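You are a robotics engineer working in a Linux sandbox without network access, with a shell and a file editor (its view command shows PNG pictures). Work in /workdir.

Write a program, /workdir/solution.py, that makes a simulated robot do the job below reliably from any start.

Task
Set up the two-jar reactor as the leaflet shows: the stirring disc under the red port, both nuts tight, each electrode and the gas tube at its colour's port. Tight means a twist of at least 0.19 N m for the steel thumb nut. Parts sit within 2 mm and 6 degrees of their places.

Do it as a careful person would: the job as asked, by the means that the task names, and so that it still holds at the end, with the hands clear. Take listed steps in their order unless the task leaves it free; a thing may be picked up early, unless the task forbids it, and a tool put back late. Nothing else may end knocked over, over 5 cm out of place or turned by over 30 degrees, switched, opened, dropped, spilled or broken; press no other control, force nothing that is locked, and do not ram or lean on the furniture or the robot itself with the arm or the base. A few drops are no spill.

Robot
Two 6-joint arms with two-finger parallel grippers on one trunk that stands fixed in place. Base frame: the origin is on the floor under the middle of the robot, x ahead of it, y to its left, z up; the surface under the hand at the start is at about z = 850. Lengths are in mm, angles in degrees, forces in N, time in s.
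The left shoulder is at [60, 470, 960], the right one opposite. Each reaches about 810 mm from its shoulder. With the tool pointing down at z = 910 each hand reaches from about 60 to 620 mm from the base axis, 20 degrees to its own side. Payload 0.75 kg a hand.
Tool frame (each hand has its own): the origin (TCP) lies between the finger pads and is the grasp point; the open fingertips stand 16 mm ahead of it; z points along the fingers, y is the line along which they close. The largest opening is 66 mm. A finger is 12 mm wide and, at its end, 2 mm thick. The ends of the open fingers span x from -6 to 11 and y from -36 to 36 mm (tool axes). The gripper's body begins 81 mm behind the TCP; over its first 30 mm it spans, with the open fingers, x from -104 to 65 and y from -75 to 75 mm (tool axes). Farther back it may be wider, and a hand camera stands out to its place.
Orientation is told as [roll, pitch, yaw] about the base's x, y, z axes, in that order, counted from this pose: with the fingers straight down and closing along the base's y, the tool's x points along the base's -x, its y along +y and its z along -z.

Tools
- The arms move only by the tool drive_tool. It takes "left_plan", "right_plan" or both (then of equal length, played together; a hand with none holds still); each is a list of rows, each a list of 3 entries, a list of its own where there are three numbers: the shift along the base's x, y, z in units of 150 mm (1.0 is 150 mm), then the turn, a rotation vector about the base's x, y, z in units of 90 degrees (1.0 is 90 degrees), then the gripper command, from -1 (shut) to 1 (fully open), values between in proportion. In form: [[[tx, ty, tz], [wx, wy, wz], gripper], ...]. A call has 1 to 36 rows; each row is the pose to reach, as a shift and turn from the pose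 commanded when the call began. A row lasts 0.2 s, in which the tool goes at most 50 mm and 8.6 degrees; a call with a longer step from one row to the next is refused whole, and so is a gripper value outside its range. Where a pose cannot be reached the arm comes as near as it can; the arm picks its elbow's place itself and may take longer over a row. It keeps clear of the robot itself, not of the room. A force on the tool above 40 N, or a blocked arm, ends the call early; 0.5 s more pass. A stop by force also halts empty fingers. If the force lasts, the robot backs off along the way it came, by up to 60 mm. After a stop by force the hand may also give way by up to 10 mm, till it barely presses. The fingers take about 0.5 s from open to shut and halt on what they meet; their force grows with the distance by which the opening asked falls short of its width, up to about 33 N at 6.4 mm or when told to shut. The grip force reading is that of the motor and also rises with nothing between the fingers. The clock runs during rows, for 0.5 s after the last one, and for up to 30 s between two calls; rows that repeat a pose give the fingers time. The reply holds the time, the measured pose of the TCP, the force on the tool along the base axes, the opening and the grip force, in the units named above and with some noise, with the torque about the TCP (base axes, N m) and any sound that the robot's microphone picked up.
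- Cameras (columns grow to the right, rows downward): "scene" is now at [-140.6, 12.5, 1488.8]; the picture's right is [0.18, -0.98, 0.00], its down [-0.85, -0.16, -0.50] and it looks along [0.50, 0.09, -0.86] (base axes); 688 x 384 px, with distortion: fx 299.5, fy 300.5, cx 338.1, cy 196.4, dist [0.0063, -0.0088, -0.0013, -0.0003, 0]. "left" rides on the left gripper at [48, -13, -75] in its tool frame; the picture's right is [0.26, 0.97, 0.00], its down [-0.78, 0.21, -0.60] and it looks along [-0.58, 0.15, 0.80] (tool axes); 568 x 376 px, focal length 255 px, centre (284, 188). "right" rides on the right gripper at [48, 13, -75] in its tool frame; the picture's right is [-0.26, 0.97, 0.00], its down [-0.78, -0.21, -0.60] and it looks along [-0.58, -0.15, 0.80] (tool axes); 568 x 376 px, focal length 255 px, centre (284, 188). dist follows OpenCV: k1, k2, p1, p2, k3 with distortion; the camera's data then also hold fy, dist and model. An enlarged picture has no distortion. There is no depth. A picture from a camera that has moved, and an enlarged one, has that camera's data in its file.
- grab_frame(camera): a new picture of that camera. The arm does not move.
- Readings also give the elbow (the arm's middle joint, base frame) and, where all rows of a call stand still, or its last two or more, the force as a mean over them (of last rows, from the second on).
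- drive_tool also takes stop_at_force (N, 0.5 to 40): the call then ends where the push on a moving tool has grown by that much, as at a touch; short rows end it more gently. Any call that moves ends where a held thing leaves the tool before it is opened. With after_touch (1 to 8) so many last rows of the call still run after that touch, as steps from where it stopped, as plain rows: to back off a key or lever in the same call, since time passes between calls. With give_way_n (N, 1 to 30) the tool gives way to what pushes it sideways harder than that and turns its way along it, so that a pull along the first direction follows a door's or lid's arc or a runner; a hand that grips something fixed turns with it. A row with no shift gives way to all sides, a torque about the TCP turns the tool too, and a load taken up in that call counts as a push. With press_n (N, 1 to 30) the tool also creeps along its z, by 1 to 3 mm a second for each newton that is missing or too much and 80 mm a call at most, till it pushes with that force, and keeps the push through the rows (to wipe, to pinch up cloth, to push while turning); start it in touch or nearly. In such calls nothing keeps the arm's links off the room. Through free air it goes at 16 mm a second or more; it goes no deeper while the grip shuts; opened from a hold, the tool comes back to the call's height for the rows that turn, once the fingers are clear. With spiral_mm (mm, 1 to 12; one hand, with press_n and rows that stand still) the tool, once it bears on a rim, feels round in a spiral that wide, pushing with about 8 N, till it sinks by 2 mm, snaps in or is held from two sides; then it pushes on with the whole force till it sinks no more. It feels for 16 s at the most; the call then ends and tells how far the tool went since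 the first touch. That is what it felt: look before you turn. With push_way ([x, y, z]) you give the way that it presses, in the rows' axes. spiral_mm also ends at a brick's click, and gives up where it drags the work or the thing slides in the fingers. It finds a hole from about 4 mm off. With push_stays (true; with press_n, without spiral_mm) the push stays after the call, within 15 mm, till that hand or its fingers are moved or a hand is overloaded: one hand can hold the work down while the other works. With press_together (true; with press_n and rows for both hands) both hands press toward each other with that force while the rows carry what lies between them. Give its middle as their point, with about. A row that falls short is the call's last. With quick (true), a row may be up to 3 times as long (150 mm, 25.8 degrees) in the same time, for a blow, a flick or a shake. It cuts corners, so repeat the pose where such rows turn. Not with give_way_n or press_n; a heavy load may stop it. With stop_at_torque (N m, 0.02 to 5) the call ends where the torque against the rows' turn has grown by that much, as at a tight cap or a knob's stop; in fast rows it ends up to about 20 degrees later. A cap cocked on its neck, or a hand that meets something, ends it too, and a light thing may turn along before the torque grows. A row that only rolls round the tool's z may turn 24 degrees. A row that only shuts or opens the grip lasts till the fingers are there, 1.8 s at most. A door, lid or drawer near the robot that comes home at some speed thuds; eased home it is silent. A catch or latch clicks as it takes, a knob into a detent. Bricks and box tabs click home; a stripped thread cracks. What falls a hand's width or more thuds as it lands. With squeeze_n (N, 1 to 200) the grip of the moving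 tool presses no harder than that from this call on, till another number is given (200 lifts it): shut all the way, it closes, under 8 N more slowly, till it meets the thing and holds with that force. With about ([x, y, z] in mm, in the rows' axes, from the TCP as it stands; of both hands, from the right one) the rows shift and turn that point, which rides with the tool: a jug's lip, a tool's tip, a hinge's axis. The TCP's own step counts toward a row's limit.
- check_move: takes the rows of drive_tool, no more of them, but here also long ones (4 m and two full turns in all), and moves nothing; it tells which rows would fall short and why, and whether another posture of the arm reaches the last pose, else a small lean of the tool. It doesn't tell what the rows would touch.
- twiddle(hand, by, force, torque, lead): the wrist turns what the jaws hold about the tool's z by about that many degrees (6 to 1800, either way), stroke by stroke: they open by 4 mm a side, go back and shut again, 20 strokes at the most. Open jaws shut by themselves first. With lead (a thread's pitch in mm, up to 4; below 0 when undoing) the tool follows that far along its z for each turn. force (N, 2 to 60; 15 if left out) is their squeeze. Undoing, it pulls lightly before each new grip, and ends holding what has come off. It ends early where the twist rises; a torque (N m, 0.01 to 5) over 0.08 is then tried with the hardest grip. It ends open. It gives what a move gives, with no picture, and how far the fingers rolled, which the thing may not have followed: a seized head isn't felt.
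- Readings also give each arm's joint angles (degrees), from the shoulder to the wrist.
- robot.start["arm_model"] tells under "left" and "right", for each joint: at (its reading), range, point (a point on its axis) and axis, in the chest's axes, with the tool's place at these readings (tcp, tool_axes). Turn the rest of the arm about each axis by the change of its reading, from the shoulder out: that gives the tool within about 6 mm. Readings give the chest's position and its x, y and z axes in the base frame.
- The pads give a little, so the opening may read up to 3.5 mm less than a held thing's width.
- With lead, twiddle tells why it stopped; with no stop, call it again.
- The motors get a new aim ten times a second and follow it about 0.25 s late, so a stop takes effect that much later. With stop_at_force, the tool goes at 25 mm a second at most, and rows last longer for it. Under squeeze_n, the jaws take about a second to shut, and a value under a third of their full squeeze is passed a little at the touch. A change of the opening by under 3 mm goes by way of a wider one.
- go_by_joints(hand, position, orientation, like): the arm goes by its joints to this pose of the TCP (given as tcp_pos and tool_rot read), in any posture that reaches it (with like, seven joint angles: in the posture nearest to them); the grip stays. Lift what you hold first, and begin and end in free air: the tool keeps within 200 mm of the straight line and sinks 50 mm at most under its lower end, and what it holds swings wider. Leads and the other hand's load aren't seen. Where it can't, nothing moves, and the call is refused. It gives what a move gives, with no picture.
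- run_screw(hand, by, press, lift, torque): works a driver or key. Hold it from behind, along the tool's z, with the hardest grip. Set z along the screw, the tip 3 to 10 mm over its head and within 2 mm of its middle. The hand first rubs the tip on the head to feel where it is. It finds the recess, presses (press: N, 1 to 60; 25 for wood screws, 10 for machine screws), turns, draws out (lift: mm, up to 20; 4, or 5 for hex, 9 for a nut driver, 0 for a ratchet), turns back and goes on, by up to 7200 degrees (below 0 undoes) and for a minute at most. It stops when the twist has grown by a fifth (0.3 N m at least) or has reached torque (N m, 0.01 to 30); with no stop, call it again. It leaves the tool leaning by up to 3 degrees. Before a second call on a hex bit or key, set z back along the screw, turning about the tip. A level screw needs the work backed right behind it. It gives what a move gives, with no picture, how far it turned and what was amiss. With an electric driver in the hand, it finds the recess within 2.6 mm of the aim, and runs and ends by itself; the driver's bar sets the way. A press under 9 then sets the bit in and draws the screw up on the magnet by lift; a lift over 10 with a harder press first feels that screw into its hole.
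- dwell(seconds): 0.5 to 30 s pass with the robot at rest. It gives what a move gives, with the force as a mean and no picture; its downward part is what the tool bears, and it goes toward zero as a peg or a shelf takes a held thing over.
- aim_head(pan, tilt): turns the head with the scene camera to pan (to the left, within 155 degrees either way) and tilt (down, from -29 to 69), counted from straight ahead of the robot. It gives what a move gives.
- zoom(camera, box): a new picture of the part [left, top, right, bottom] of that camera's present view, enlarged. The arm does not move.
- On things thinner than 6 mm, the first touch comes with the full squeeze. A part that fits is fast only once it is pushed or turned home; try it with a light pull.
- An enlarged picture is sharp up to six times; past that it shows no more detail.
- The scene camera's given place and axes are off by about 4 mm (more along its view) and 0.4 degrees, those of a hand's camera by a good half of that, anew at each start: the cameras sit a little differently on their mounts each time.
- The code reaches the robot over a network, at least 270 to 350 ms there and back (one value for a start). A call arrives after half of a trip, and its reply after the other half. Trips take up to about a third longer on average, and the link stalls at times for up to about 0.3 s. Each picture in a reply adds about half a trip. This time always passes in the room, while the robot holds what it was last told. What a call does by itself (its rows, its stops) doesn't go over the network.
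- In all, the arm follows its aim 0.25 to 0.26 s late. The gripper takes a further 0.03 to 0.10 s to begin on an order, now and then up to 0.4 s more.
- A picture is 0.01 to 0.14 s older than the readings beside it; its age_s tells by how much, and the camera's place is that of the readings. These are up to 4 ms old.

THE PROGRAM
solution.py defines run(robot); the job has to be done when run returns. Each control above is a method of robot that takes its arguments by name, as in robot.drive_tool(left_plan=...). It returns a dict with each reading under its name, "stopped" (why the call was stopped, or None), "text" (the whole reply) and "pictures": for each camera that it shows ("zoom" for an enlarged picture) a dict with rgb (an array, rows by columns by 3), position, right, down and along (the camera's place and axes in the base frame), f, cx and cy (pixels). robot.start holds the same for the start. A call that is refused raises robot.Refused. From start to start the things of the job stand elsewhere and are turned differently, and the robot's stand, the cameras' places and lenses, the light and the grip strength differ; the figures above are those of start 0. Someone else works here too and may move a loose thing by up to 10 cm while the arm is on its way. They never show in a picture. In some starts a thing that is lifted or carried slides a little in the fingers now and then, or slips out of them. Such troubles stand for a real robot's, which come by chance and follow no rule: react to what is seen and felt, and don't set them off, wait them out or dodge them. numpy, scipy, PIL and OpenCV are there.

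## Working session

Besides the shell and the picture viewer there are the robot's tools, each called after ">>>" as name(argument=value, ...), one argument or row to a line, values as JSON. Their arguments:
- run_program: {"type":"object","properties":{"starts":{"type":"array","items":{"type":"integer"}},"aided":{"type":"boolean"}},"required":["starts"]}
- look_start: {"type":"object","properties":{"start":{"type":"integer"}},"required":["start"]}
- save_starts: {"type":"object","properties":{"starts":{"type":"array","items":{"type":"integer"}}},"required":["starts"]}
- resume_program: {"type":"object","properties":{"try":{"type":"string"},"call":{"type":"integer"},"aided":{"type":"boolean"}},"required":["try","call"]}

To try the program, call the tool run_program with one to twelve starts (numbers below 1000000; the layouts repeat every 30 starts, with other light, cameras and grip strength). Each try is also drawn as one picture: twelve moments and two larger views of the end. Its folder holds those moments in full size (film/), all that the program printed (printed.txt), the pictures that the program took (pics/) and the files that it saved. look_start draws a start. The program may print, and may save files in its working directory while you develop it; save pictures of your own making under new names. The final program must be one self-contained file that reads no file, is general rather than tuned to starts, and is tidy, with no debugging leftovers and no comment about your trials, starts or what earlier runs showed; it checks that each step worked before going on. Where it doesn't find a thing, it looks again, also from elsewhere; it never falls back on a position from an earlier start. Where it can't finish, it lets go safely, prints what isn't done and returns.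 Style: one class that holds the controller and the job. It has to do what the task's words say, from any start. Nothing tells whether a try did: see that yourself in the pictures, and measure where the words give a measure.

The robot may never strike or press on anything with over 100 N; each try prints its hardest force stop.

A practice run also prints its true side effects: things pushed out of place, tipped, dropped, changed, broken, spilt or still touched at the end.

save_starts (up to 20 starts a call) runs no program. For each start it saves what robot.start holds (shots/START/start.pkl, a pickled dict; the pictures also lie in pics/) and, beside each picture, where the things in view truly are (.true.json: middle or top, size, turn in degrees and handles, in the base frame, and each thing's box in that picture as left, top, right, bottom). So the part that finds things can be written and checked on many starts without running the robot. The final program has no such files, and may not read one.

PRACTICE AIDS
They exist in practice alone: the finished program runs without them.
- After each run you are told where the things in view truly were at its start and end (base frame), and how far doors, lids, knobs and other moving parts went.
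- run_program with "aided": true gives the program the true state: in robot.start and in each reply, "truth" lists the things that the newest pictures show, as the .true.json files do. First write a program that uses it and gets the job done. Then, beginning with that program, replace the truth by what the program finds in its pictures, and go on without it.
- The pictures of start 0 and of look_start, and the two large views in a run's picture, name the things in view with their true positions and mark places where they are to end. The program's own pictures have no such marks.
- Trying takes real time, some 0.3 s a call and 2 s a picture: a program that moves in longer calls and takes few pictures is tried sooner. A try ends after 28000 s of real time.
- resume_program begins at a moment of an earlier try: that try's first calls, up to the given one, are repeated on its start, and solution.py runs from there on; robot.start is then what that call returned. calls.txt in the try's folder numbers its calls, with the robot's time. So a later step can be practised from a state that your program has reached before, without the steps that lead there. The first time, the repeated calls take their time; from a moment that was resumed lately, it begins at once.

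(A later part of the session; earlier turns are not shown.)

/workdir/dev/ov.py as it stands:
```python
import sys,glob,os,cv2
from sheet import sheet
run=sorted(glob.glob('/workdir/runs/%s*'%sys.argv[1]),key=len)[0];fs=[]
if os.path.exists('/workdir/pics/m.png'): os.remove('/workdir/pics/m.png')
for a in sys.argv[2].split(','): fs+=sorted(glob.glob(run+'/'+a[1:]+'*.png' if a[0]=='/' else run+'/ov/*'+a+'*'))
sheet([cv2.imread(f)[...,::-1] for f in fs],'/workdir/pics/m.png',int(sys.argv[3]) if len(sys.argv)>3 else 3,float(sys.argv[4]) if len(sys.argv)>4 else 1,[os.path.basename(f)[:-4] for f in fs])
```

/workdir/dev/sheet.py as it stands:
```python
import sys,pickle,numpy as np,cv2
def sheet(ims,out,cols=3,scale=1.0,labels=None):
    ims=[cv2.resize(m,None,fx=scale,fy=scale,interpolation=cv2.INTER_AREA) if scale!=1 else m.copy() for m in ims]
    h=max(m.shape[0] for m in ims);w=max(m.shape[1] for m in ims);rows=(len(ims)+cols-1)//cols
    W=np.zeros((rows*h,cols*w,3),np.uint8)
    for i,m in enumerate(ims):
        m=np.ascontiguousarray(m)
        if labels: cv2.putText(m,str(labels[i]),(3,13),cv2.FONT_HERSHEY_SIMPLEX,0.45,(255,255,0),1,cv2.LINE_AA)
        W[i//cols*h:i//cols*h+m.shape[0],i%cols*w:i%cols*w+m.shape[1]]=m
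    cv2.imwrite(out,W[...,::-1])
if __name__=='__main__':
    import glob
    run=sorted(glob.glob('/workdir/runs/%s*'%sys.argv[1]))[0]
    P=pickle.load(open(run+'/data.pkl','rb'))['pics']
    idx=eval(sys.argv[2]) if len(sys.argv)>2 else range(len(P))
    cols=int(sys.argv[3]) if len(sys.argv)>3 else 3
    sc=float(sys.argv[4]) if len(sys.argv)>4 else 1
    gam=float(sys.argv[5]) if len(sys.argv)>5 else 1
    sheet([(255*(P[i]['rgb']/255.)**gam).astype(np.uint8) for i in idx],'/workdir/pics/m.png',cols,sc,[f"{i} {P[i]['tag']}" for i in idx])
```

>>> run_program(
  starts=[2,3,10,13,5,6,7,8,16,19],
  aided=true,
)

```text
start 2: the program ran to its end; ended at 2120 s after 1074 calls; force stops 0; side effects: none; picture: runs/029_start2/film.png
truly, at the start (base frame, mm): cell jar middle [357.0, 190.0, 891.0], turned -90.0 degrees; sealing collar middle [339.0, 317.0, 863.0], turned 94.0 degrees; cell jar middle [455.0, 190.0, 891.0], turned -90.0 degrees; sealing collar middle [431.0, 302.0, 863.0], turned -114.0 degrees; stirring disc middle [383.0, 408.0, 858.0], turned 29.0 degrees; cell lid middle [369.0, -293.0, 861.0], turned 91.0 degrees; bushing middle [454.0, -19.0, 864.0], turned -96.0 degrees; bushing middle [309.0, 107.0, 865.0], turned 59.0 degrees; working electrode middle [480.0, -345.0, 912.0], turned -90.0 degrees; reference electrode middle [480.0, -165.0, 912.0], turned -90.0 degrees; counter electrode middle [480.0, -225.0, 912.0], turned -90.0 degrees; gas tube middle [480.0, -285.0, 915.0], turned -90.0 degrees; salt bridge middle [422.0, -255.0, 930.0], turned -90.0 degrees; steel thumb nut middle [480.0, 115.0, 862.0], turned -90.0 degrees; jar stand middle [385.0, 10.0, 913.0], turned -90.0 degrees; set-up board middle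 [405.0, 10.0, 891.0], turned -90.0 degrees
truly, at the end (base frame, mm): cell jar middle [385.0, -42.0, 905.0], turned -150.0 degrees; cell jar middle [387.0, 62.0, 905.0], turned -31.0 degrees; sealing collar middle [385.0, -43.0, 940.0], turned 140.0 degrees; cell lid middle [386.0, 10.0, 953.0], turned -91.0 degrees; bushing middle [371.0, -48.0, 958.0], turned -30.0 degrees; bushing middle [372.0, 68.0, 958.0], turned 66.0 degrees; bushing middle [401.0, 68.0, 958.0], turned -70.0 degrees; working electrode middle [372.0, 68.0, 946.0], turned -137.0 degrees; reference electrode middle [401.0, 68.0, 946.0], turned -176.0 degrees; counter electrode middle [371.0, -48.0, 946.0], turned -31.0 degrees; gas tube middle [398.0, -50.0, 940.0], turned -166.0 degrees; salt bridge middle [385.0, 10.0, 955.0], turned -91.0 degrees; steel thumb nut middle [387.0, 108.0, 965.0], turned -127.0 degrees; steel thumb nut middle [384.0, -88.0, 965.0], turned 170.0 degrees; notebook middle [430.0, -695.0, 856.0], turned -94.0 degrees
survey 301s 85 pics cpu 208 missing [] disc(0,397):2mm,18deg bushing(78,-28):2mm,90deg
/workdir/dev/job.py:1511: UserWarning: Gimbal lock detected. Setting third angle to zero since it is not possible to uniquely determine all angles.
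  self.trace('plan', thing.name, arm.name, way.hold.tilt, way.cost, thing.pose, way.seat, way.hold.sway)
The reactor is set up.
2119s 257 pics cpu 533

start 3: the program ran to its end; ended at 1808 s after 946 calls; force stops 0; side effects: none; picture: runs/029_start3/film.png
truly, at the start (base frame, mm): cell jar middle [357.0, 140.0, 891.0], turned -90.0 degrees; sealing collar middle [460.0, 226.0, 863.0], turned 175.0 degrees; cell jar middle [447.0, 149.0, 891.0], turned 96.0 degrees; sealing collar middle [379.0, 401.0, 857.0], turned -96.0 degrees; stirring disc middle [422.0, 288.0, 861.0], turned 31.0 degrees; cell lid middle [356.0, -339.0, 861.0], turned 75.0 degrees; bushing middle [301.0, 221.0, 865.0], turned 172.0 degrees; bushing middle [307.0, 136.0, 865.0], turned -84.0 degrees; working electrode middle [480.0, -395.0, 912.0], turned -90.0 degrees; reference electrode middle [480.0, -215.0, 912.0], turned -90.0 degrees; counter electrode middle [480.0, -275.0, 912.0], turned -90.0 degrees; gas tube middle [480.0, -335.0, 915.0], turned -90.0 degrees; salt bridge middle [422.0, -305.0, 930.0], turned -90.0 degrees; steel thumb nut middle [471.0, 46.0, 862.0], turned -104.0 degrees; steel thumb nut middle [480.0, -145.0, 862.0], turned -90.0 degrees; set-up board middle [405.0, -40.0, 891.0], turned -90.0 degrees
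truly, at the end (base frame, mm): cell jar middle [384.0, -92.0, 905.0], turned -150.0 degrees; sealing collar middle [385.0, -92.0, 940.0], turned 70.0 degrees; cell jar middle [384.0, 12.0, 905.0], turned 39.0 degrees; sealing collar middle [384.0, 11.0, 940.0], turned 158.0 degrees; stirring disc middle [384.0, 12.0, 879.0], turned -24.0 degrees; cell lid middle [384.0, -40.0, 953.0], turned -90.0 degrees; bushing middle [369.0, 18.0, 958.0], turned -157.0 degrees; bushing middle [397.0, 19.0, 958.0], turned -145.0 degrees; working electrode middle [369.0, 18.0, 946.0], turned -90.0 degrees; reference electrode middle [397.0, 19.0, 946.0], turned -15.0 degrees; counter electrode middle [370.0, -98.0, 946.0], turned -44.0 degrees; gas tube middle [398.0, -100.0, 940.0], turned -60.0 degrees; salt bridge middle [384.0, -41.0, 955.0], turned -90.0 degrees; steel thumb nut middle [384.0, -138.0, 965.0], turned -153.0 degrees; steel thumb nut middle [384.0, 58.0, 965.0], turned -21.0 degrees; notebook middle [430.0, -745.0, 856.0], turned -94.0 degrees
survey 122s 38 pics cpu 73 missing []
Mishap: the left arm was stopped on its way.
The reactor is set up.
1807s 207 pics cpu 359

start 10: the program ran to its end; ended at 1277 s after 639 calls; force stops 0; side effects: none; picture: runs/029_start10/film.png
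truly, at the start (base frame, mm): cell jar middle [407.0, 240.0, 891.0], turned -90.0 degrees; sealing collar middle [391.0, 438.0, 863.0], turned -178.0 degrees; cell jar middle [505.0, 240.0, 891.0], turned -90.0 degrees; sealing collar middle [477.0, 460.0, 862.0], turned 5.0 degrees; stirring disc middle [446.0, 336.0, 861.0], turned 149.0 degrees; cell lid middle [401.0, -263.0, 861.0], turned 101.0 degrees; bushing middle [529.0, 348.0, 865.0], turned -33.0 degrees; working electrode middle [530.0, -295.0, 912.0], turned -90.0 degrees; reference electrode middle [530.0, -115.0, 912.0], turned -90.0 degrees; counter electrode middle [530.0, -175.0, 912.0], turned -90.0 degrees; gas tube middle [530.0, -235.0, 915.0], turned -90.0 degrees; salt bridge middle [472.0, -205.0, 930.0], turned -90.0 degrees; steel thumb nut middle [530.0, 165.0, 862.0], turned -90.0 degrees; steel thumb nut middle [530.0, -45.0, 862.0], turned -90.0 degrees; jar stand middle [435.0, 60.0, 913.0], turned -90.0 degrees; notebook middle [480.0, -645.0, 856.0], turned -94.0 degrees
truly, at the end (base frame, mm): cell jar middle [435.0, 9.0, 905.0], turned -135.0 degrees; sealing collar middle [434.0, 10.0, 940.0], turned 91.0 degrees; cell jar middle [434.0, 113.0, 905.0], turned -12.0 degrees; sealing collar middle [434.0, 113.0, 940.0], turned 96.0 degrees; stirring disc middle [432.0, 114.0, 879.0], turned -120.0 degrees; cell lid middle [435.0, 60.0, 953.0], turned -89.0 degrees; bushing middle [368.0, -60.0, 865.0], turned -157.0 degrees; bushing middle [529.0, 348.0, 865.0], turned -33.0 degrees; bushing middle [369.0, 24.0, 865.0], turned 158.0 degrees; working electrode middle [530.0, -295.0, 912.0], turned -90.0 degrees; reference electrode middle [530.0, -115.0, 912.0], turned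 -90.0 degrees; counter electrode middle [530.0, -175.0, 912.0], turned -90.0 degrees; gas tube middle [530.0, -235.0, 915.0], turned -90.0 degrees; salt bridge middle [472.0, -205.0, 930.0], turned -90.0 degrees; steel thumb nut middle [434.0, 159.0, 965.0], turned 75.0 degrees; steel thumb nut middle [438.0, -28.0, 971.0], turned -169.0 degrees
survey 102s 37 pics cpu 60 missing [] collar(42,399):2mm,11deg
Mishap: the fingers missed the nut on its stud.
Mishap: the nut is not seen on its stud.
Mishap: the nut is not seen on its stud.
Mishap: the nut is not seen on its stud.
Mishap: the nut is not seen on its stud.
Stopped while tightening the nut: 5 attempts have failed.
Not done: bushing, bushing, bushing, green, red, yellow, blue, bridge
1276s 163 pics cpu 298

start 13: the program ran to its end; ended at 1848 s after 1030 calls; force stops 0; side effects: none; picture: runs/029_start13/film.png
truly, at the start (base frame, mm): cell jar middle [407.0, 190.0, 891.0], turned -90.0 degrees; sealing collar middle [449.0, 304.0, 863.0], turned -91.0 degrees; cell jar middle [492.0, 195.0, 891.0], turned 100.0 degrees; sealing collar middle [377.0, 387.0, 863.0], turned -51.0 degrees; cell lid middle [373.0, -244.0, 861.0], turned -88.0 degrees; bushing middle [547.0, 174.0, 865.0], turned -1.0 degrees; bushing middle [352.0, 222.0, 865.0], turned 48.0 degrees; bushing middle [370.0, -50.0, 865.0], turned -140.0 degrees; working electrode middle [530.0, -345.0, 912.0], turned -90.0 degrees; reference electrode middle [530.0, -165.0, 912.0], turned -90.0 degrees; counter electrode middle [530.0, -225.0, 912.0], turned -90.0 degrees; gas tube middle [530.0, -285.0, 915.0], turned -90.0 degrees; salt bridge middle [472.0, -255.0, 930.0], turned -90.0 degrees; steel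 thumb nut middle [507.0, 17.0, 862.0], turned -87.0 degrees; notebook middle [480.0, -695.0, 856.0], turned -94.0 degrees; jar stand middle [435.0, 10.0, 913.0], turned -90.0 degrees
truly, at the end (base frame, mm): cell jar middle [434.0, 61.0, 905.0], turned -154.0 degrees; sealing collar middle [433.0, -43.0, 940.0], turned 163.0 degrees; cell jar middle [433.0, -43.0, 905.0], turned 24.0 degrees; sealing collar middle [435.0, 61.0, 940.0], turned -112.0 degrees; stirring disc middle [434.0, 60.0, 879.0], turned 179.0 degrees; cell lid middle [434.0, 10.0, 953.0], turned -91.0 degrees; bushing middle [449.0, 68.0, 958.0], turned -24.0 degrees; bushing middle [421.0, 69.0, 958.0], turned 22.0 degrees; bushing middle [419.0, -49.0, 958.0], turned -101.0 degrees; working electrode middle [421.0, 68.0, 946.0], turned -136.0 degrees; reference electrode middle [449.0, 67.0, 946.0], turned -66.0 degrees; counter electrode middle [420.0, -49.0, 946.0], turned -45.0 degrees; gas tube middle [447.0, -50.0, 940.0], turned 179.0 degrees; salt bridge middle [434.0, 9.0, 955.0], turned -91.0 degrees; steel thumb nut middle [435.0, 107.0, 965.0], turned -95.0 degrees; steel thumb nut middle [432.0, -89.0, 965.0], turned 161.0 degrees
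survey 96s 27 pics cpu 52 missing []
Mishap: the jar has gone from under the hand.
The reactor is set up.
1847s 193 pics cpu 350

start 5: the program ran to its end; ended at 1866 s after 1040 calls; force stops 0; side effects: none; picture: runs/029_start5/film.png
truly, at the start (base frame, mm): cell jar middle [357.0, 190.0, 891.0], turned -90.0 degrees; sealing collar middle [339.0, 351.0, 863.0], turned 21.0 degrees; cell jar middle [446.0, 224.0, 891.0], turned 138.0 degrees; sealing collar middle [488.0, 374.0, 863.0], turned -75.0 degrees; stirring disc middle [371.0, 459.0, 855.0], turned 46.0 degrees; cell lid middle [319.0, -252.0, 861.0], turned -90.0 degrees; bushing middle [447.0, 4.0, 865.0], turned 49.0 degrees; bushing middle [389.0, -152.0, 865.0], turned 126.0 degrees; bushing middle [552.0, -163.0, 859.0], turned 75.0 degrees; working electrode middle [480.0, -345.0, 912.0], turned -90.0 degrees; reference electrode middle [480.0, -165.0, 912.0], turned -90.0 degrees; counter electrode middle [480.0, -225.0, 912.0], turned -90.0 degrees; gas tube middle [480.0, -285.0, 915.0], turned -90.0 degrees; salt bridge middle [422.0, -255.0, 930.0], turned -90.0 degrees; steel thumb nut middle [478.0, 126.0, 862.0], turned 101.0 degrees; notebook middle [430.0, -695.0, 856.0], turned -94.0 degrees
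truly, at the end (base frame, mm): cell jar middle [387.0, 63.0, 905.0], turned -148.0 degrees; sealing collar middle [386.0, 63.0, 940.0], turned -13.0 degrees; stirring disc middle [386.0, 61.0, 879.0], turned 105.0 degrees; cell lid middle [386.0, 10.0, 953.0], turned -90.0 degrees; bushing middle [399.0, 69.0, 958.0], turned 23.0 degrees; bushing middle [372.0, 69.0, 958.0], turned 158.0 degrees; bushing middle [373.0, -49.0, 958.0], turned -23.0 degrees; working electrode middle [372.0, 69.0, 946.0], turned -135.0 degrees; reference electrode middle [399.0, 68.0, 946.0], turned -41.0 degrees; counter electrode middle [373.0, -48.0, 946.0], turned -30.0 degrees; gas tube middle [399.0, -49.0, 940.0], turned 165.0 degrees; salt bridge middle [385.0, 10.0, 955.0], turned -90.0 degrees; steel thumb nut middle [387.0, 109.0, 965.0], turned 7.0 degrees; steel thumb nut middle [387.0, -87.0, 965.0], turned 37.0 degrees; notebook middle [430.0, -695.0, 856.0], turned -94.0 degrees
survey 123s 37 pics cpu 72 missing []
The reactor is set up.
1865s 201 pics cpu 316

start 6: the program ran to its end; ended at 1604 s after 887 calls; force stops 0; side effects: none; picture: runs/029_start6/film.png
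truly, at the start (base frame, mm): cell jar middle [251.0, 173.0, 891.0], turned -132.0 degrees; sealing collar middle [231.0, 328.0, 863.0], turned -160.0 degrees; cell jar middle [362.0, 299.0, 891.0], turned 39.0 degrees; sealing collar middle [345.0, 465.0, 857.0], turned -42.0 degrees; stirring disc middle [305.0, 362.0, 861.0], turned -90.0 degrees; cell lid middle [243.0, -255.0, 861.0], turned -90.0 degrees; bushing middle [352.0, 55.0, 865.0], turned 134.0 degrees; bushing middle [353.0, -54.0, 865.0], turned 32.0 degrees; working electrode middle [380.0, -345.0, 912.0], turned -90.0 degrees; reference electrode middle [380.0, -165.0, 912.0], turned -90.0 degrees; counter electrode middle [380.0, -225.0, 912.0], turned -90.0 degrees; gas tube middle [380.0, -285.0, 915.0], turned -90.0 degrees; salt bridge middle [322.0, -255.0, 930.0], turned -90.0 degrees; steel thumb nut middle [380.0, 115.0, 862.0], turned -90.0 degrees; steel thumb nut middle [380.0, -95.0, 862.0], turned -90.0 degrees; jar stand middle [285.0, 10.0, 913.0], turned -90.0 degrees
truly, at the end (base frame, mm): cell jar middle [286.0, 63.0, 905.0], turned -131.0 degrees; sealing collar middle [286.0, 63.0, 940.0], turned -70.0 degrees; cell jar middle [284.0, -41.0, 905.0], turned -24.0 degrees; sealing collar middle [283.0, -41.0, 940.0], turned -150.0 degrees; stirring disc middle [287.0, 63.0, 879.0], turned -107.0 degrees; cell lid middle [285.0, 11.0, 953.0], turned -91.0 degrees; bushing middle [300.0, 70.0, 958.0], turned -46.0 degrees; bushing middle [271.0, 69.0, 958.0], turned -69.0 degrees; bushing middle [269.0, -48.0, 958.0], turned -162.0 degrees; working electrode middle [271.0, 69.0, 946.0], turned -152.0 degrees; reference electrode middle [300.0, 70.0, 946.0], turned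 -31.0 degrees; counter electrode middle [269.0, -48.0, 946.0], turned -31.0 degrees; gas tube middle [297.0, -48.0, 940.0], turned -16.0 degrees; salt bridge middle [284.0, 10.0, 955.0], turned -91.0 degrees; steel thumb nut middle [288.0, 109.0, 965.0], turned -172.0 degrees; steel thumb nut middle [284.0, -87.0, 965.0], turned 58.0 degrees
survey 119s 38 pics cpu 77 missing [] disc(18,354):3mm,0deg bushing(66,-62):3mm,0deg bushing(143,-235):3mm,0deg
The reactor is set up.
1603s 191 pics cpu 294

start 7: the program ran to its end; ended at 1775 s after 951 calls; force stops 0; side effects: none; picture: runs/029_start7/film.png
truly, at the start (base frame, mm): cell jar middle [221.0, 399.0, 891.0], turned 99.0 degrees; sealing collar middle [229.0, 507.0, 862.0], turned 49.0 degrees; cell jar middle [355.0, 290.0, 891.0], turned -90.0 degrees; sealing collar middle [306.0, 397.0, 863.0], turned -152.0 degrees; stirring disc middle [338.0, 511.0, 855.0], turned -166.0 degrees; cell lid middle [243.0, -155.0, 861.0], turned -90.0 degrees; bushing middle [204.0, 311.0, 865.0], turned 76.0 degrees; bushing middle [220.0, 110.0, 865.0], turned 145.0 degrees; bushing middle [351.0, 96.0, 865.0], turned 137.0 degrees; working electrode middle [380.0, -245.0, 912.0], turned -90.0 degrees; reference electrode middle [380.0, -65.0, 912.0], turned -90.0 degrees; counter electrode middle [380.0, -125.0, 912.0], turned -90.0 degrees; gas tube middle [380.0, -185.0, 915.0], turned -90.0 degrees; salt bridge middle [322.0, -155.0, 930.0], turned -90.0 degrees; steel thumb nut middle [380.0, 215.0, 862.0], turned -90.0 degrees; steel thumb nut middle [365.0, 7.0, 862.0], turned 44.0 degrees
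truly, at the end (base frame, mm): cell jar middle [285.0, 160.0, 905.0], turned 177.0 degrees; cell jar middle [283.0, 56.0, 905.0], turned -47.0 degrees; stirring disc middle [282.0, 166.0, 884.0], turned -148.0 degrees; cell lid middle [283.0, 107.0, 953.0], turned -91.0 degrees; bushing middle [298.0, 166.0, 958.0], turned 111.0 degrees; bushing middle [271.0, 166.0, 958.0], turned -24.0 degrees; bushing middle [268.0, 48.0, 958.0], turned -69.0 degrees; working electrode middle [271.0, 166.0, 946.0], turned -136.0 degrees; reference electrode middle [298.0, 166.0, 946.0], turned -31.0 degrees; counter electrode middle [268.0, 47.0, 946.0], turned -31.0 degrees; gas tube middle [295.0, 48.0, 940.0], turned 179.0 degrees; salt bridge middle [283.0, 107.0, 955.0], turned -91.0 degrees; steel thumb nut middle [281.0, 10.0, 965.0], turned -171.0 degrees; steel thumb nut middle [285.0, 206.0, 965.0], turned -60.0 degrees; notebook middle [330.0, -595.0, 856.0], turned -94.0 degrees; medium stir bar middle [534.0, -535.0, 858.0], turned -96.0 degrees
survey 108s 27 pics cpu 70 missing [] collar(-55,398):4mm,12deg disc(52,398):3mm,0deg
Mishap: the bushing has gone from under the hand.
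The reactor is set up.
1775s 194 pics cpu 335

start 8: the program ran to its end; ended at 1955 s after 1142 calls; force stops 0; side effects: none; picture: runs/029_start8/film.png
truly, at the start (base frame, mm): cell jar middle [257.0, 240.0, 891.0], turned -90.0 degrees; sealing collar middle [266.0, 507.0, 857.0], turned -48.0 degrees; cell jar middle [355.0, 240.0, 891.0], turned -90.0 degrees; sealing collar middle [417.0, 419.0, 863.0], turned -98.0 degrees; stirring disc middle [323.0, 420.0, 861.0], turned -173.0 degrees; cell lid middle [243.0, -205.0, 861.0], turned -90.0 degrees; bushing middle [346.0, 107.0, 865.0], turned 179.0 degrees; bushing middle [450.0, -174.0, 859.0], turned 11.0 degrees; working electrode middle [380.0, -295.0, 912.0], turned -90.0 degrees; reference electrode middle [380.0, -115.0, 912.0], turned -90.0 degrees; counter electrode middle [380.0, -175.0, 912.0], turned -90.0 degrees; gas tube middle [380.0, -235.0, 915.0], turned -90.0 degrees; salt bridge middle [322.0, -205.0, 930.0], turned -90.0 degrees; steel thumb nut middle [380.0, 165.0, 862.0], turned -90.0 degrees; steel thumb nut middle [359.0, 50.0, 862.0], turned -168.0 degrees; set-up board middle [305.0, 60.0, 891.0], turned -90.0 degrees
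truly, at the end (base frame, mm): cell jar middle [286.0, 9.0, 905.0], turned -163.0 degrees; cell jar middle [285.0, 113.0, 905.0], turned -29.0 degrees; sealing collar middle [285.0, 9.0, 940.0], turned -144.0 degrees; stirring disc middle [286.0, 114.0, 879.0], turned -171.0 degrees; cell lid middle [286.0, 62.0, 953.0], turned -90.0 degrees; bushing middle [299.0, 122.0, 958.0], turned -20.0 degrees; bushing middle [271.0, 121.0, 958.0], turned -70.0 degrees; working electrode middle [271.0, 122.0, 946.0], turned -135.0 degrees; reference electrode middle [299.0, 122.0, 946.0], turned -117.0 degrees; counter electrode middle [272.0, 2.0, 946.0], turned -44.0 degrees; gas tube middle [300.0, 3.0, 940.0], turned -179.0 degrees; salt bridge middle [286.0, 61.0, 955.0], turned -90.0 degrees; steel thumb nut middle [285.0, 159.0, 965.0], turned 130.0 degrees; steel thumb nut middle [286.0, -37.0, 965.0], turned -82.0 degrees; notebook middle [330.0, -645.0, 856.0], turned -94.0 degrees; medium stir bar middle [534.0, -585.0, 858.0], turned -96.0 degrees
truly, parts that move: heat knob turns from 0 (shut) to 280 (open) degrees: 0 at the start, 0 to 0 on the way, 0 at the end
survey 119s 36 pics cpu 75 missing [] nut(92,107):3mm,0deg bushing(59,49):3mm,0deg collar(131,360):2mm,14deg
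Mishap: the jar is not where it was.
The reactor is set up.
1955s 213 pics cpu 346

start 16: the program ran to its end; ended at 1786 s after 947 calls; force stops 0; side effects: none; picture: runs/029_start16/film.png
truly, at the start (base frame, mm): cell jar middle [357.0, 290.0, 891.0], turned -90.0 degrees; sealing collar middle [468.0, 561.0, 857.0], turned -157.0 degrees; cell jar middle [455.0, 290.0, 891.0], turned -90.0 degrees; sealing collar middle [473.0, 441.0, 863.0], turned -5.0 degrees; stirring disc middle [399.0, 499.0, 861.0], turned -14.0 degrees; cell lid middle [350.0, -229.0, 861.0], turned -90.0 degrees; bushing middle [487.0, 110.0, 868.0], turned -90.0 degrees; bushing middle [302.0, 247.0, 865.0], turned 129.0 degrees; working electrode middle [480.0, -245.0, 912.0], turned -90.0 degrees; reference electrode middle [480.0, -65.0, 912.0], turned -90.0 degrees; counter electrode middle [480.0, -125.0, 912.0], turned -90.0 degrees; gas tube middle [480.0, -185.0, 915.0], turned -90.0 degrees; salt bridge middle [422.0, -155.0, 930.0], turned -90.0 degrees; steel thumb nut middle [480.0, 215.0, 862.0], turned -90.0 degrees; steel thumb nut middle [451.0, 1.0, 862.0], turned -8.0 degrees; notebook middle [430.0, -595.0, 856.0], turned -94.0 degrees
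truly, at the end (base frame, mm): cell jar middle [383.0, 57.0, 905.0], turned 146.0 degrees; sealing collar middle [389.0, 161.0, 940.0], turned -115.0 degrees; cell jar middle [389.0, 161.0, 905.0], turned -18.0 degrees; sealing collar middle [383.0, 57.0, 940.0], turned 64.0 degrees; stirring disc middle [388.0, 162.0, 879.0], turned -18.0 degrees; cell lid middle [385.0, 109.0, 953.0], turned -93.0 degrees; bushing middle [373.0, 168.0, 958.0], turned -115.0 degrees; bushing middle [368.0, 51.0, 958.0], turned -70.0 degrees; bushing middle [401.0, 166.0, 958.0], turned -70.0 degrees; working electrode middle [373.0, 168.0, 946.0], turned -137.0 degrees; reference electrode middle [401.0, 166.0, 946.0], turned -124.0 degrees; counter electrode middle [368.0, 51.0, 946.0], turned -123.0 degrees; gas tube middle [481.0, -186.0, 915.0], turned -90.0 degrees; steel thumb nut middle [390.0, 207.0, 965.0], turned -175.0 degrees; steel thumb nut middle [381.0, 11.0, 965.0], turned 17.0 degrees; set-up board middle [406.0, 109.0, 891.0], turned -90.0 degrees
survey 111s 37 pics cpu 63 missing []
Mishap: the jar is not where it was.
Mishap: there is no way to take the blue.
Mishap: there is no way to take the blue.
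Mishap: there is no way to take the blue.
Mishap: there is no way to take the blue.
Mishap: there is no way to take the blue.
cut off at blue
1784s 199 pics cpu 332

start 19: the program ran to its end; ended at 1794 s after 997 calls; force stops 0; side effects: none; picture: runs/029_start19/film.png
truly, at the start (base frame, mm): cell jar middle [257.0, 240.0, 891.0], turned -90.0 degrees; sealing collar middle [257.0, 335.0, 863.0], turned -90.0 degrees; cell jar middle [369.0, 277.0, 891.0], turned -160.0 degrees; sealing collar middle [381.0, 439.0, 863.0], turned 15.0 degrees; stirring disc middle [282.0, 457.0, 858.0], turned -171.0 degrees; cell lid middle [243.0, -205.0, 861.0], turned -90.0 degrees; bushing middle [387.0, 110.0, 868.0], turned -90.0 degrees; bushing middle [203.0, 311.0, 865.0], turned -36.0 degrees; bushing middle [205.0, 113.0, 865.0], turned -40.0 degrees; working electrode middle [380.0, -295.0, 912.0], turned -90.0 degrees; reference electrode middle [380.0, -115.0, 912.0], turned -90.0 degrees; counter electrode middle [380.0, -175.0, 912.0], turned -90.0 degrees; gas tube middle [380.0, -235.0, 915.0], turned -90.0 degrees; salt bridge middle [322.0, -205.0, 930.0], turned -90.0 degrees; steel thumb nut middle [370.0, 206.0, 862.0], turned 12.0 degrees; steel thumb nut middle [458.0, -103.0, 856.0], turned 169.0 degrees
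truly, at the end (base frame, mm): cell jar middle [285.0, 7.0, 905.0], turned -46.0 degrees; sealing collar middle [287.0, 111.0, 940.0], turned -15.0 degrees; cell jar middle [286.0, 111.0, 905.0], turned -106.0 degrees; sealing collar middle [285.0, 7.0, 940.0], turned 59.0 degrees; stirring disc middle [287.0, 111.0, 879.0], turned -170.0 degrees; cell lid middle [286.0, 60.0, 953.0], turned -91.0 degrees; bushing middle [301.0, 120.0, 958.0], turned -159.0 degrees; bushing middle [270.0, 1.0, 958.0], turned 66.0 degrees; bushing middle [273.0, 118.0, 958.0], turned -23.0 degrees; working electrode middle [273.0, 118.0, 946.0], turned 148.0 degrees; reference electrode middle [301.0, 120.0, 946.0], turned -103.0 degrees; counter electrode middle [270.0, 0.0, 946.0], turned -30.0 degrees; gas tube middle [298.0, 1.0, 940.0], turned 164.0 degrees; salt bridge middle [285.0, 59.0, 955.0], turned -91.0 degrees; steel thumb nut middle [287.0, 157.0, 965.0], turned -84.0 degrees; steel thumb nut middle [284.0, -39.0, 965.0], turned 26.0 degrees
survey 139s 30 pics cpu 69 missing [] disc(-1,397):3mm,17deg
Mishap: the lid does not sit right.
The reactor is set up.
1794s 204 pics cpu 333
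```

```bash
cd /workdir/runs; n=$(grep -n "plan nut" 029_start10/log.txt | tail -1 | cut -d: -f1); sed -n "$n,\$p" 029_start10/log.txt | cut -c1-200 | head -120
```

```text
527 1066s plan nut right 15 2.36 [-64.0 -80.0 0.0 0.0 0.0 0.0] [0.0 -98.0 108.3 0.0 0.0 45.0] 0
530 1079s look r sc 0.68 n 832 [0.1 0.1 0.2 0.0 -0.0 0.0]
531 1079s see_nut sc 0.64 n 93 [2.9 -0.5 0.2 0.0 -0.0 -0.0] True [-61.1 -80.5 0.2 0.0 -0.0 -0.0] 
534 1085s see_nut sc 0.54 n 92 [0.6 -1.0 0.1 -0.0 0.1 -0.0] True [-60.5 -81.5 0.3 -0.0 0.1 -0.0] 
539 1093s grip [-0.5 -0.5 -2.2 -0.2 0.1 0.2] 24.00
540 1094s checkpoint
542 1099s held sc 0.56 n 72 [-0.3 -0.3 -0.6 -0.8 0.7 0.0] sc 0.67 n 76 [-1.0 -0.9 0.3 -1.4 1.2 0.1]
543 1099s look r sc 0.66 n 607 [-0.2 0.2 0.2 -0.0 0.0 0.0]
544 1099s host sc 0.58 n 758 [0.3 0.3 0.3 0.0 0.1 0.2]
547 1110s down [-0.6 -0.3 11.2 -0.1 -0.3 -0.1] 0 [4.7 5.8 1.8]
548 1110s down [-0.5 -0.3 10.1 -0.1 -0.3 -0.1] 0 [4.4 5.6 1.5]
549 1112s down [0.3 0.5 9.7 0.1 -0.5 -0.1] 1.78 [3.8 4.4 1.1]
550 1113s down [-0.3 -0.3 5.7 -0.1 -0.3 -0.1] 0 [4.7 5.5 1.1]
551 1114s down [-0.3 -0.2 5.7 0.0 -0.4 -0.1] 2.19 [2.8 3.6 0.3]
552 1115s down [-0.1 0.3 5.8 0.2 -0.5 -0.1] 4.47 [2.1 2.3 3.4]
553 1116s down [-0.1 0.5 5.6 0.5 -0.6 -0.0] 6.45 [1.8 3.1 3.8]
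556 1120s stall 5.57
557 1120s held sc 0.75 n 75 [-0.1 -0.0 0.1 -0.0 0.1 0.0] sc 0.75 n 75 [-0.1 -0.0 0.1 -0.0 0.1 0.0]
558 1122s down [1.0 -0.1 11.4 0.3 -0.2 -0.1] 0 [0.3 0.5 0.3]
559 1123s down [0.4 -0.3 7.4 0.1 -0.1 -0.2] 0 [0.9 0.6 0.7]
560 1124s down [-1.1 0.4 3.9 0.1 -0.0 -0.1] 0 [1.5 1.4 0.9]
561 1125s down [-1.4 0.5 1.7 -0.0 0.1 -0.1] 0 [0.7 0.9 1.2]
562 1126s down [-1.2 0.3 0.8 -0.0 0.1 0.1] 1.77 [-3.0 -2.3 6.0]
563 1127s down [-1.1 0.4 0.8 0.1 0.0 0.1] 3.96 [-3.4 -2.9 7.3]
564 1128s down [-0.8 0.6 0.7 0.1 -0.2 0.3] 6.05 [-5.2 -5.6 11.1]
569 1134s look r sc 0.77 n 882 [0.1 0.2 0.0 0.0 0.0 0.0]
570 1134s host sc 0.72 n 882 [0.4 0.2 0.2 0.0 0.0 0.1]
570 1134s sits_nut sc 0.59 n 93 [-0.7 0.4 -1.2 -0.5 0.3 -0.0]
570 1134s truth [('nut', '[-1.0 99.0 109.0]', 0), ('nut', '[0.0 -97.0 115.0]', 0)]
570 1134s checkpoint
572 1139s look r sc 0.74 n 884 [0.0 0.1 -0.0 -0.0 -0.0 0.0]
573 1139s host sc 0.69 n 903 [0.2 0.3 0.2 -0.0 0.0 0.1]
573 1139s sits_nut sc 0.58 n 93 [-0.7 0.5 -0.4 -0.3 0.1 -0.0]
576 1146s screw right 5.00 6.13
576 1146s checkpoint
579 1151s back [-4.3 -0.9 6.8 -0.2 0.3 0.2] 0.02
585 1158s gripped [0.4 -0.7 -2.4 -0.0 0.1 -0.2] 24.40 [0.0 -1.2 -0.4]
586 1162s turned 279.54 5.35 [2.6 -1.1 9.9] -0.02 [3.0 3.9 0.7] 
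589 1169s back [-2.8 3.0 -0.1 -0.4 0.2 0.1] 0.04
591 1171s gripped [0.1 0.1 0.2 0.3 -0.0 0.3] 25.20 [7.0 6.7 1.9]
592 1175s turned 279.37 4.58 [2.0 -2.6 7.1] 0.03 [0.3 0.2 -0.8] 
595 1182s back [-2.7 3.3 4.9 -0.1 -0.4 0.4] 0.02
601 1188s gripped [-2.2 3.5 1.1 0.5 0.0 0.5] 21.50 [1.7 1.9 1.9]
601 1188s trouble the fingers missed the nut on its stud
601 1188s truth [('jar', '[0.0 -51.0 49.0]', 0), ('collar', '[-1.0 -50.0 84.0]', 0), ('jar', '[-1.0 53.0 49.0]', 0), ('collar', '[-1.0 53.0 84.0]', 0), ('disc', '[-3.0 54.0 23.0]', 0), ('lid', '[0.0 0
604 1196s look r sc 0.71 n 864 [0.0 0.0 0.0 0.0 -0.0 0.0]
605 1196s host sc 0.68 n 906 [0.4 0.2 0.2 0.0 0.0 0.1]
605 1196s sits_nut sc 0.06 n 93 [-0.1 -0.4 -1.2 0.1 0.1 0.0]
607 1201s look r sc 0.73 n 991 [0.0 -0.1 0.1 -0.0 -0.0 0.0]
608 1201s host sc 0.71 n 943 [0.3 0.1 -0.1 0.0 0.0 0.1]
608 1201s sits_nut sc 0.07 n 93 [-0.2 0.3 0.3 -0.2 -0.1 0.0]
610 1208s look r sc 0.77 n 997 [-0.2 -0.1 -0.0 -0.0 0.1 -0.0]
611 1208s host sc 0.68 n 1013 [-0.5 -0.0 0.1 0.1 0.0 0.1]
611 1208s sits_nut sc 0.16 n 93 [0.7 0.5 1.1 -0.3 0.3 -0.0]
611 1208s trouble the nut is not seen on its stud
611 1208s truth [('jar', '[0.0 -51.0 49.0]', 0), ('collar', '[-1.0 -50.0 84.0]', 0), ('jar', '[-1.0 53.0 49.0]', 0), ('collar', '[-1.0 53.0 84.0]', 0), ('disc', '[-3.0 54.0 23.0]', 0), ('lid', '[0.0 0
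613 1215s look r sc 0.70 n 841 [0.1 0.2 0.0 0.0 -0.0 0.0]
614 1215s host sc 0.66 n 895 [0.5 0.3 0.0 -0.0 0.0 0.2]
614 1215s sits_nut sc 0.10 n 93 [0.4 0.0 1.1 0.0 0.3 -0.0]
616 1221s look r sc 0.73 n 991 [-0.0 -0.1 0.0 -0.0 0.0 0.1]
617 1221s host sc 0.70 n 947 [0.2 0.0 -0.1 0.0 0.0 0.1]
617 1221s sits_nut sc 0.09 n 93 [0.1 0.2 0.5 -0.2 0.2 0.0]
619 1228s look r sc 0.78 n 985 [-0.2 -0.1 -0.0 -0.0 0.1 -0.1]
620 1228s host sc 0.69 n 993 [-0.5 0.1 0.1 0.1 0.1 0.1]
620 1228s sits_nut sc 0.15 n 93 [0.6 0.5 1.0 -0.2 0.3 -0.0]
620 1228s trouble the nut is not seen on its stud
620 1228s truth [('jar', '[0.0 -51.0 49.0]', 0), ('collar', '[-1.0 -50.0 84.0]', 0), ('jar', '[-1.0 53.0 49.0]', 0), ('collar', '[-1.0 53.0 84.0]', 0), ('disc', '[-3.0 54.0 23.0]', 0), ('lid', '[0.0 0
622 1235s look r sc 0.71 n 836 [0.0 0.1 0.1 0.0 -0.0 0.0]
623 1235s host sc 0.67 n 894 [0.4 0.2 0.1 -0.0 0.0 0.2]
623 1235s sits_nut sc 0.13 n 93 [0.2 0.0 0.8 -0.1 0.1 0.0]
625 1242s look r sc 0.73 n 994 [0.1 -0.1 0.0 -0.0 -0.0 0.0]
626 1242s host sc 0.70 n 946 [0.3 0.1 -0.3 0.0 0.0 0.1]
626 1242s sits_nut sc 0.07 n 93 [-0.1 0.2 0.1 -0.2 0.0 -0.0]
628 1248s look r sc 0.79 n 1037 [-0.2 -0.2 0.0 -0.0 0.1 -0.0]
629 1248s host sc 0.71 n 920 [-0.3 0.2 0.1 0.1 0.0 0.1]
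629 1248s sits_nut sc 0.21 n 93 [-0.1 0.9 3.0 -0.3 -0.1 -0.0]
629 1248s trouble the nut is not seen on its stud
629 1248s truth [('jar', '[0.0 -51.0 49.0]', 0), ('collar', '[-1.0 -50.0 84.0]', 0), ('jar', '[-1.0 53.0 49.0]', 0), ('collar', '[-1.0 53.0 84.0]', 0), ('disc', '[-3.0 54.0 23.0]', 0), ('lid', '[0.0 0
631 1254s look r sc 0.72 n 848 [0.0 0.1 0.1 0.0 -0.0 0.1]
632 1254s host sc 0.67 n 902 [0.4 0.2 0.2 -0.0 0.0 0.1]
632 1254s sits_nut sc 0.08 n 93 [-0.1 -0.4 -1.1 0.2 0.0 0.0]
634 1261s look r sc 0.74 n 990 [-0.0 -0.1 0.0 -0.0 0.0 0.0]
635 1261s host sc 0.70 n 945 [0.2 0.0 -0.3 0.0 0.0 0.1]
635 1261s sits_nut sc 0.08 n 93 [0.1 0.1 0.2 -0.2 0.0 0.0]
637 1268s look r sc 0.78 n 982 [-0.2 -0.2 -0.1 -0.0 0.0 -0.0]
638 1268s host sc 0.70 n 990 [-0.3 -0.0 0.0 0.1 0.1 0.2]
638 1268s sits_nut sc 0.16 n 93 [0.5 0.4 1.0 -0.1 0.2 -0.0]
638 1268s trouble the nut is not seen on its stud
638 1268s truth [('jar', '[0.0 -51.0 49.0]', 0), ('collar', '[-1.0 -50.0 84.0]', 0), ('jar', '[-1.0 53.0 49.0]', 0), ('collar', '[-1.0 53.0 84.0]', 0), ('disc', '[-3.0 54.0 23.0]', 0), ('lid', '[0.0 0
```

```bash
cd /workdir/dev; python3 ov.py 029_start10 573_sits,605_sits,608_sits,611_sits 4 .6; sed -n 577,602p ../runs/029_start10/calls.log | cut -c1-150; grep "^601.*truth" ../runs/029_start10/log.txt | grep -o "('nut[^)]*)"
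```

```text
577 1147.7 drive_tool {'right_plan': 2} None | right joints allow a turn about the tool's z of: [170.0, -170.0]
578 1148.7 drive_tool {'right_plan': 1} None | right joints allow a turn about the tool's z of: [170.0, -170.0]
579 1151.2 drive_tool {'right_plan': 8} None | right joints allow a turn about the tool's z of: [310.0, -30.0]
580 1152.2 drive_tool {'right_plan': 1} None | right joints allow a turn about the tool's z of: [310.0, -30.0]
581 1153.3 drive_tool {'right_plan': 1} None | right joints allow a turn about the tool's z of: [310.0, -30.0]
582 1154.4 drive_tool {'right_plan': 1} None | right joints allow a turn about the tool's z of: [310.0, -30.0]
583 1155.5 drive_tool {'right_plan': 1} None | right joints allow a turn about the tool's z of: [310.0, -30.0]
584 1156.6 drive_tool {'right_plan': 1} None | right joints allow a turn about the tool's z of: [310.0, -30.0]
585 1158.3 drive_tool {'right_plan': 2} None | right joints allow a turn about the tool's z of: [310.0, -30.0]
586 1162.5 drive_tool {'right_plan': 17, 'stop_at_torque': 0.15} None | right joints allow a turn about the tool's z of: [30.0, -310.0]
587 1164.0 drive_tool {'right_plan': 2} None | right joints allow a turn about the tool's z of: [30.0, -310.0]
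588 1165.0 drive_tool {'right_plan': 1} None | right joints allow a turn about the tool's z of: [30.0, -310.0]
589 1168.7 drive_tool {'right_plan': 14} None | right joints allow a turn about the tool's z of: [310.0, -30.0]
590 1169.8 drive_tool {'right_plan': 1} None | right joints allow a turn about the tool's z of: [310.0, -30.0]
591 1171.0 drive_tool {'right_plan': 2} None | right joints allow a turn about the tool's z of: [310.0, -30.0]
592 1175.3 drive_tool {'right_plan': 17, 'stop_at_torque': 0.15} None | right joints allow a turn about the tool's z of: [30.0, -310.0]
593 1176.7 drive_tool {'right_plan': 2} None | right joints allow a turn about the tool's z of: [30.0, -310.0]
594 1177.8 drive_tool {'right_plan': 1} None | right joints allow a turn about the tool's z of: [30.0, -310.0]
595 1181.5 drive_tool {'right_plan': 14} None | right joints allow a turn about the tool's z of: [310.0, -30.0]
596 1182.6 drive_tool {'right_plan': 1} None | right joints allow a turn about the tool's z of: [310.0, -30.0]
597 1183.7 drive_tool {'right_plan': 1} None | right joints allow a turn about the tool's z of: [310.0, -30.0]
598 1184.8 drive_tool {'right_plan': 1} None | right joints allow a turn about the tool's z of: [310.0, -30.0]
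599 1186.0 drive_tool {'right_plan': 1} None | right joints allow a turn about the tool's z of: [310.0, -30.0]
600 1187.1 drive_tool {'right_plan': 1} None | right joints allow a turn about the tool's z of: [310.0, -30.0]
601 1188.5 drive_tool {'right_plan': 2} None | right joints allow a turn about the tool's z of: [310.0, -30.0]
602 1194.2 drive_tool {'right_plan': 21} None | right joints allow a turn about the tool's z of: [190.0, -150.0]
('nut', '[-1.0 99.0 109.0]', 0)
('nut', '[3.0 -88.0 115.0]', 86)
```

View /workdir/pics/m.png

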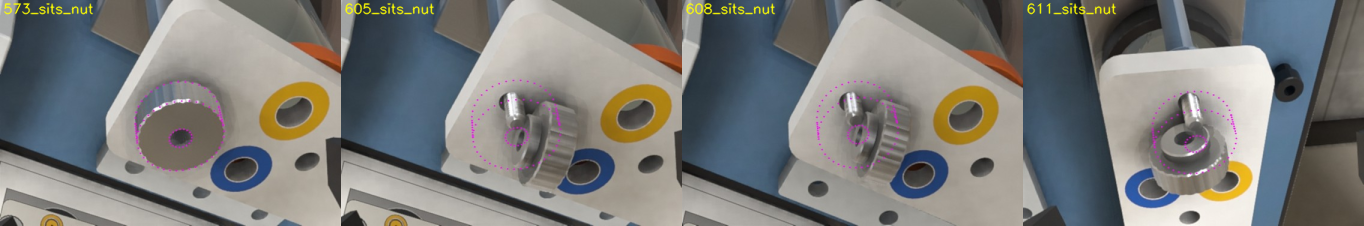

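```bash
cd /workdir/runs; python3 - <<'E'
import glob,re,numpy as np
for f in sorted(glob.glob('029_start*/log.txt')):
    out=[]
    for l in open(f):
        w=l.replace('[',' ').replace(']',' ').split()
        if w[2]=='screw':
            if out: print(*out)
            out=[f[9:11],w[3][0],'t'+w[4][:-3],'h'+w[5],'|'];h=float(w[5])
        if w[2]=='gripped': g=float(w[5])
        if w[2]=='turned':
            out.append('%.1f>%.1f%s'%(g,float(w[7])-h,'S' if len(w)>12 else ''));h=float(w[4])
        if w[2]=='tight':
            if not out[-1].startswith(('T','.','-')) or '>' in out[-1]: out.append('T(%.1f,%.1f)'%(g,h))
            out.append(w[4].replace('0.','.'))
    print(*out)
E
```

```text
10 l t0 h4.85 | -0.1>1.0 -0.3>-0.7 1.1>0.4 -0.7>-1.3 2.2>1.5 0.0>-0.9 0.7>0.0 0.1>0.3 -2.3>-2.9S T(-0.6,0.0) .18 .18 .15 .11 .11 .07 .07 .11 .18 .23 .27 .28
10 r t5 h6.13 | -2.4>3.8 0.2>1.8
13 l t0 h6.30 | -2.1>-2.4 -1.0>-1.6 0.6>0.5 -0.3>-1.3 -0.9>-1.8 1.2>0.5 -0.6>-1.2 0.5>0.1S T(0.2,0.2) .16 .20 .21 .21 .27 .31
13 r t0 h5.00 | -1.1>0.3 -0.4>-0.2 -2.5>-3.5 0.2>0.1 5.1>3.9 1.8>3.2 2.8>1.8 1.2>0.7S T(-0.9,0.0) .07 .04 .11 .13 .20 .19 .23 .22 .27 .22 .17 .30 .34
16 l t0 h5.57 | -1.2>-2.0 0.2>-0.1 -0.5>-1.3 -0.8>-1.4 -0.4>-1.2 0.3>-1.0 -2.8>-4.0 0.6>1.5S T(-1.0,0.0) .16 .18 .19 .28 .24 .15 .15 .14 .13 .03 .12 .14 .14 .19 .21 .27 .27
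16 l t4 h6.15 | -0.8>-3.4 0.5>2.7 -0.8>0.4 -0.9>0.1 0.9>1.5 -0.7>-0.7 4.0>1.4 -1.0>-2.4 -2.2>-2.1S T(4.0,0.0) .18 .24 .23 .28 .28
19 l t0 h6.11 | -0.4>-1.2 -0.8>-1.7 0.2>-0.3 2.9>2.2 -0.3>-1.3 1.2>0.6 -0.5>-1.1 0.9>-0.1S T(0.4,0.0) .06 .12 .14 .11 .17 .19 .17 .23 .27 .32
19 r t0 h4.70 | 4.6>4.2 -0.4>-1.2 -0.4>-1.0 -1.3>-1.7 0.2>-0.5 0.3>0.2 -0.7>-1.8 0.0>-1.1S T(0.9,0.0) .22 .17 .19 .15 .12 .08 .12 .16 .22 .20 .26 .27
2/ l t0 h5.79 | -0.2>-0.6 -0.4>-0.1 -1.0>-0.9 0.5>0.9 0.2>1.2 0.9>0.3 -0.8>-1.3 -0.8>-1.4 4.8>5.1S T(-2.4,0.0) .18 .21 .20 .23 .27 .30
2/ r t0 h5.87 | 1.3>1.4 0.3>0.9 0.2>-0.6 -1.0>-1.7 0.2>1.3 -1.4>-1.8 0.4>0.6 -1.2>-1.8 2.5>2.4S T(1.5,0.0) .03 .09 .15 .17 .23 .23 .24 .23 .29 .33
3/ l t0 h6.21 | -0.6>-1.7 -1.4>-2.0 1.4>4.2 1.3>0.8 -1.0>-1.6 0.4>0.4 -0.2>-1.4 -0.9>-1.2S T(-0.9,0.1) .09 .07 .11 .18 .16 .17 .21 .21 .25 .27 .27
3/ r t0 h5.70 | 1.2>1.0 -1.6>-2.3 -0.2>-0.9 -0.0>-0.7 0.7>0.1 -2.7>-3.6 -1.3>-1.9 -1.2>-1.5 -0.3>1.4S T(-1.9,0.0) .16 .13 .24 .19 .26 .27
5/ l t0 h5.78 | 0.8>0.7 1.1>0.5 -1.5>-1.7 1.3>1.0 3.0>3.1 -0.7>-1.1 -1.0>-1.6 0.3>-0.8 0.7>0.5S T(1.5,0.0) .19 .19 .14 .15 .08 .06 .11 .14 .17 .19 .25 .28
5/ r t0 h6.30 | 0.4>-0.2 -0.7>-1.2 -0.7>-1.9 -0.9>-2.0 -1.1>-2.3 -0.6>-0.5 -0.1>-0.8 -0.1>-1.7S T(-1.0,0.1) .17 .16 .24 .27 .26
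6/ l t0 h5.96 | 0.4>-0.7 -0.5>-0.4 1.7>2.3 -1.1>-2.1 -1.1>-1.4 -0.2>-1.5 -1.5>-2.3 0.4>0.7 -0.2>-0.4S T(2.0,0.0) .15 .12 .19 .23 .25 .26 .31
6/ r t0 h6.24 | 1.3>2.3 0.3>-0.5 -1.0>-2.1 -1.9>-2.6 -1.4>-1.7 -1.5>-2.5 -0.3>-1.3 -0.6>-1.4 0.6>1.0S T(0.3,0.0) .18 .08 .13 .14 .14 .22 .24 .26 .25
7/ l t0 h4.63 | -1.1>-1.8 1.4>1.4 0.0>-0.3 -1.8>-2.7 -0.1>-0.3 0.3>-0.2 -1.0>-1.7 -0.2>-0.8S T(-0.3,0.0) .15 .19 .23 .18 .24 .20 .19 .14 .08 .06 .09 .14 .18 .27 .25
7/ l t0 h6.28 | -0.3>-0.8 -1.2>-1.9 2.5>2.0 2.5>2.0 0.9>0.3 -0.2>-1.0 0.7>-0.2 1.0>0.6 1.9>2.0S T(-1.0,0.0) .20 .17 .24 .26 .34
8/ l t0 h5.99 | 0.3>-0.5 -1.5>-1.9 0.8>0.5 0.3>-0.1 -1.1>-2.0 -0.5>-0.7 1.4>1.0 -1.1>-2.3 -1.2>-1.3S T(1.8,0.0) .13 .16 .18 .19 .24 .23 .27 .31
8/ r t0 h3.99 | 0.9>0.1 -4.4>-5.0 -0.7>-1.0 -0.6>-1.4 0.5>-0.9 -0.0>-1.3 -0.3>-0.9 -3.7>-3.5 -0.5>-0.1S T(-1.4,0.0) .14 .16 .19 .22 .21 .28 .31
```

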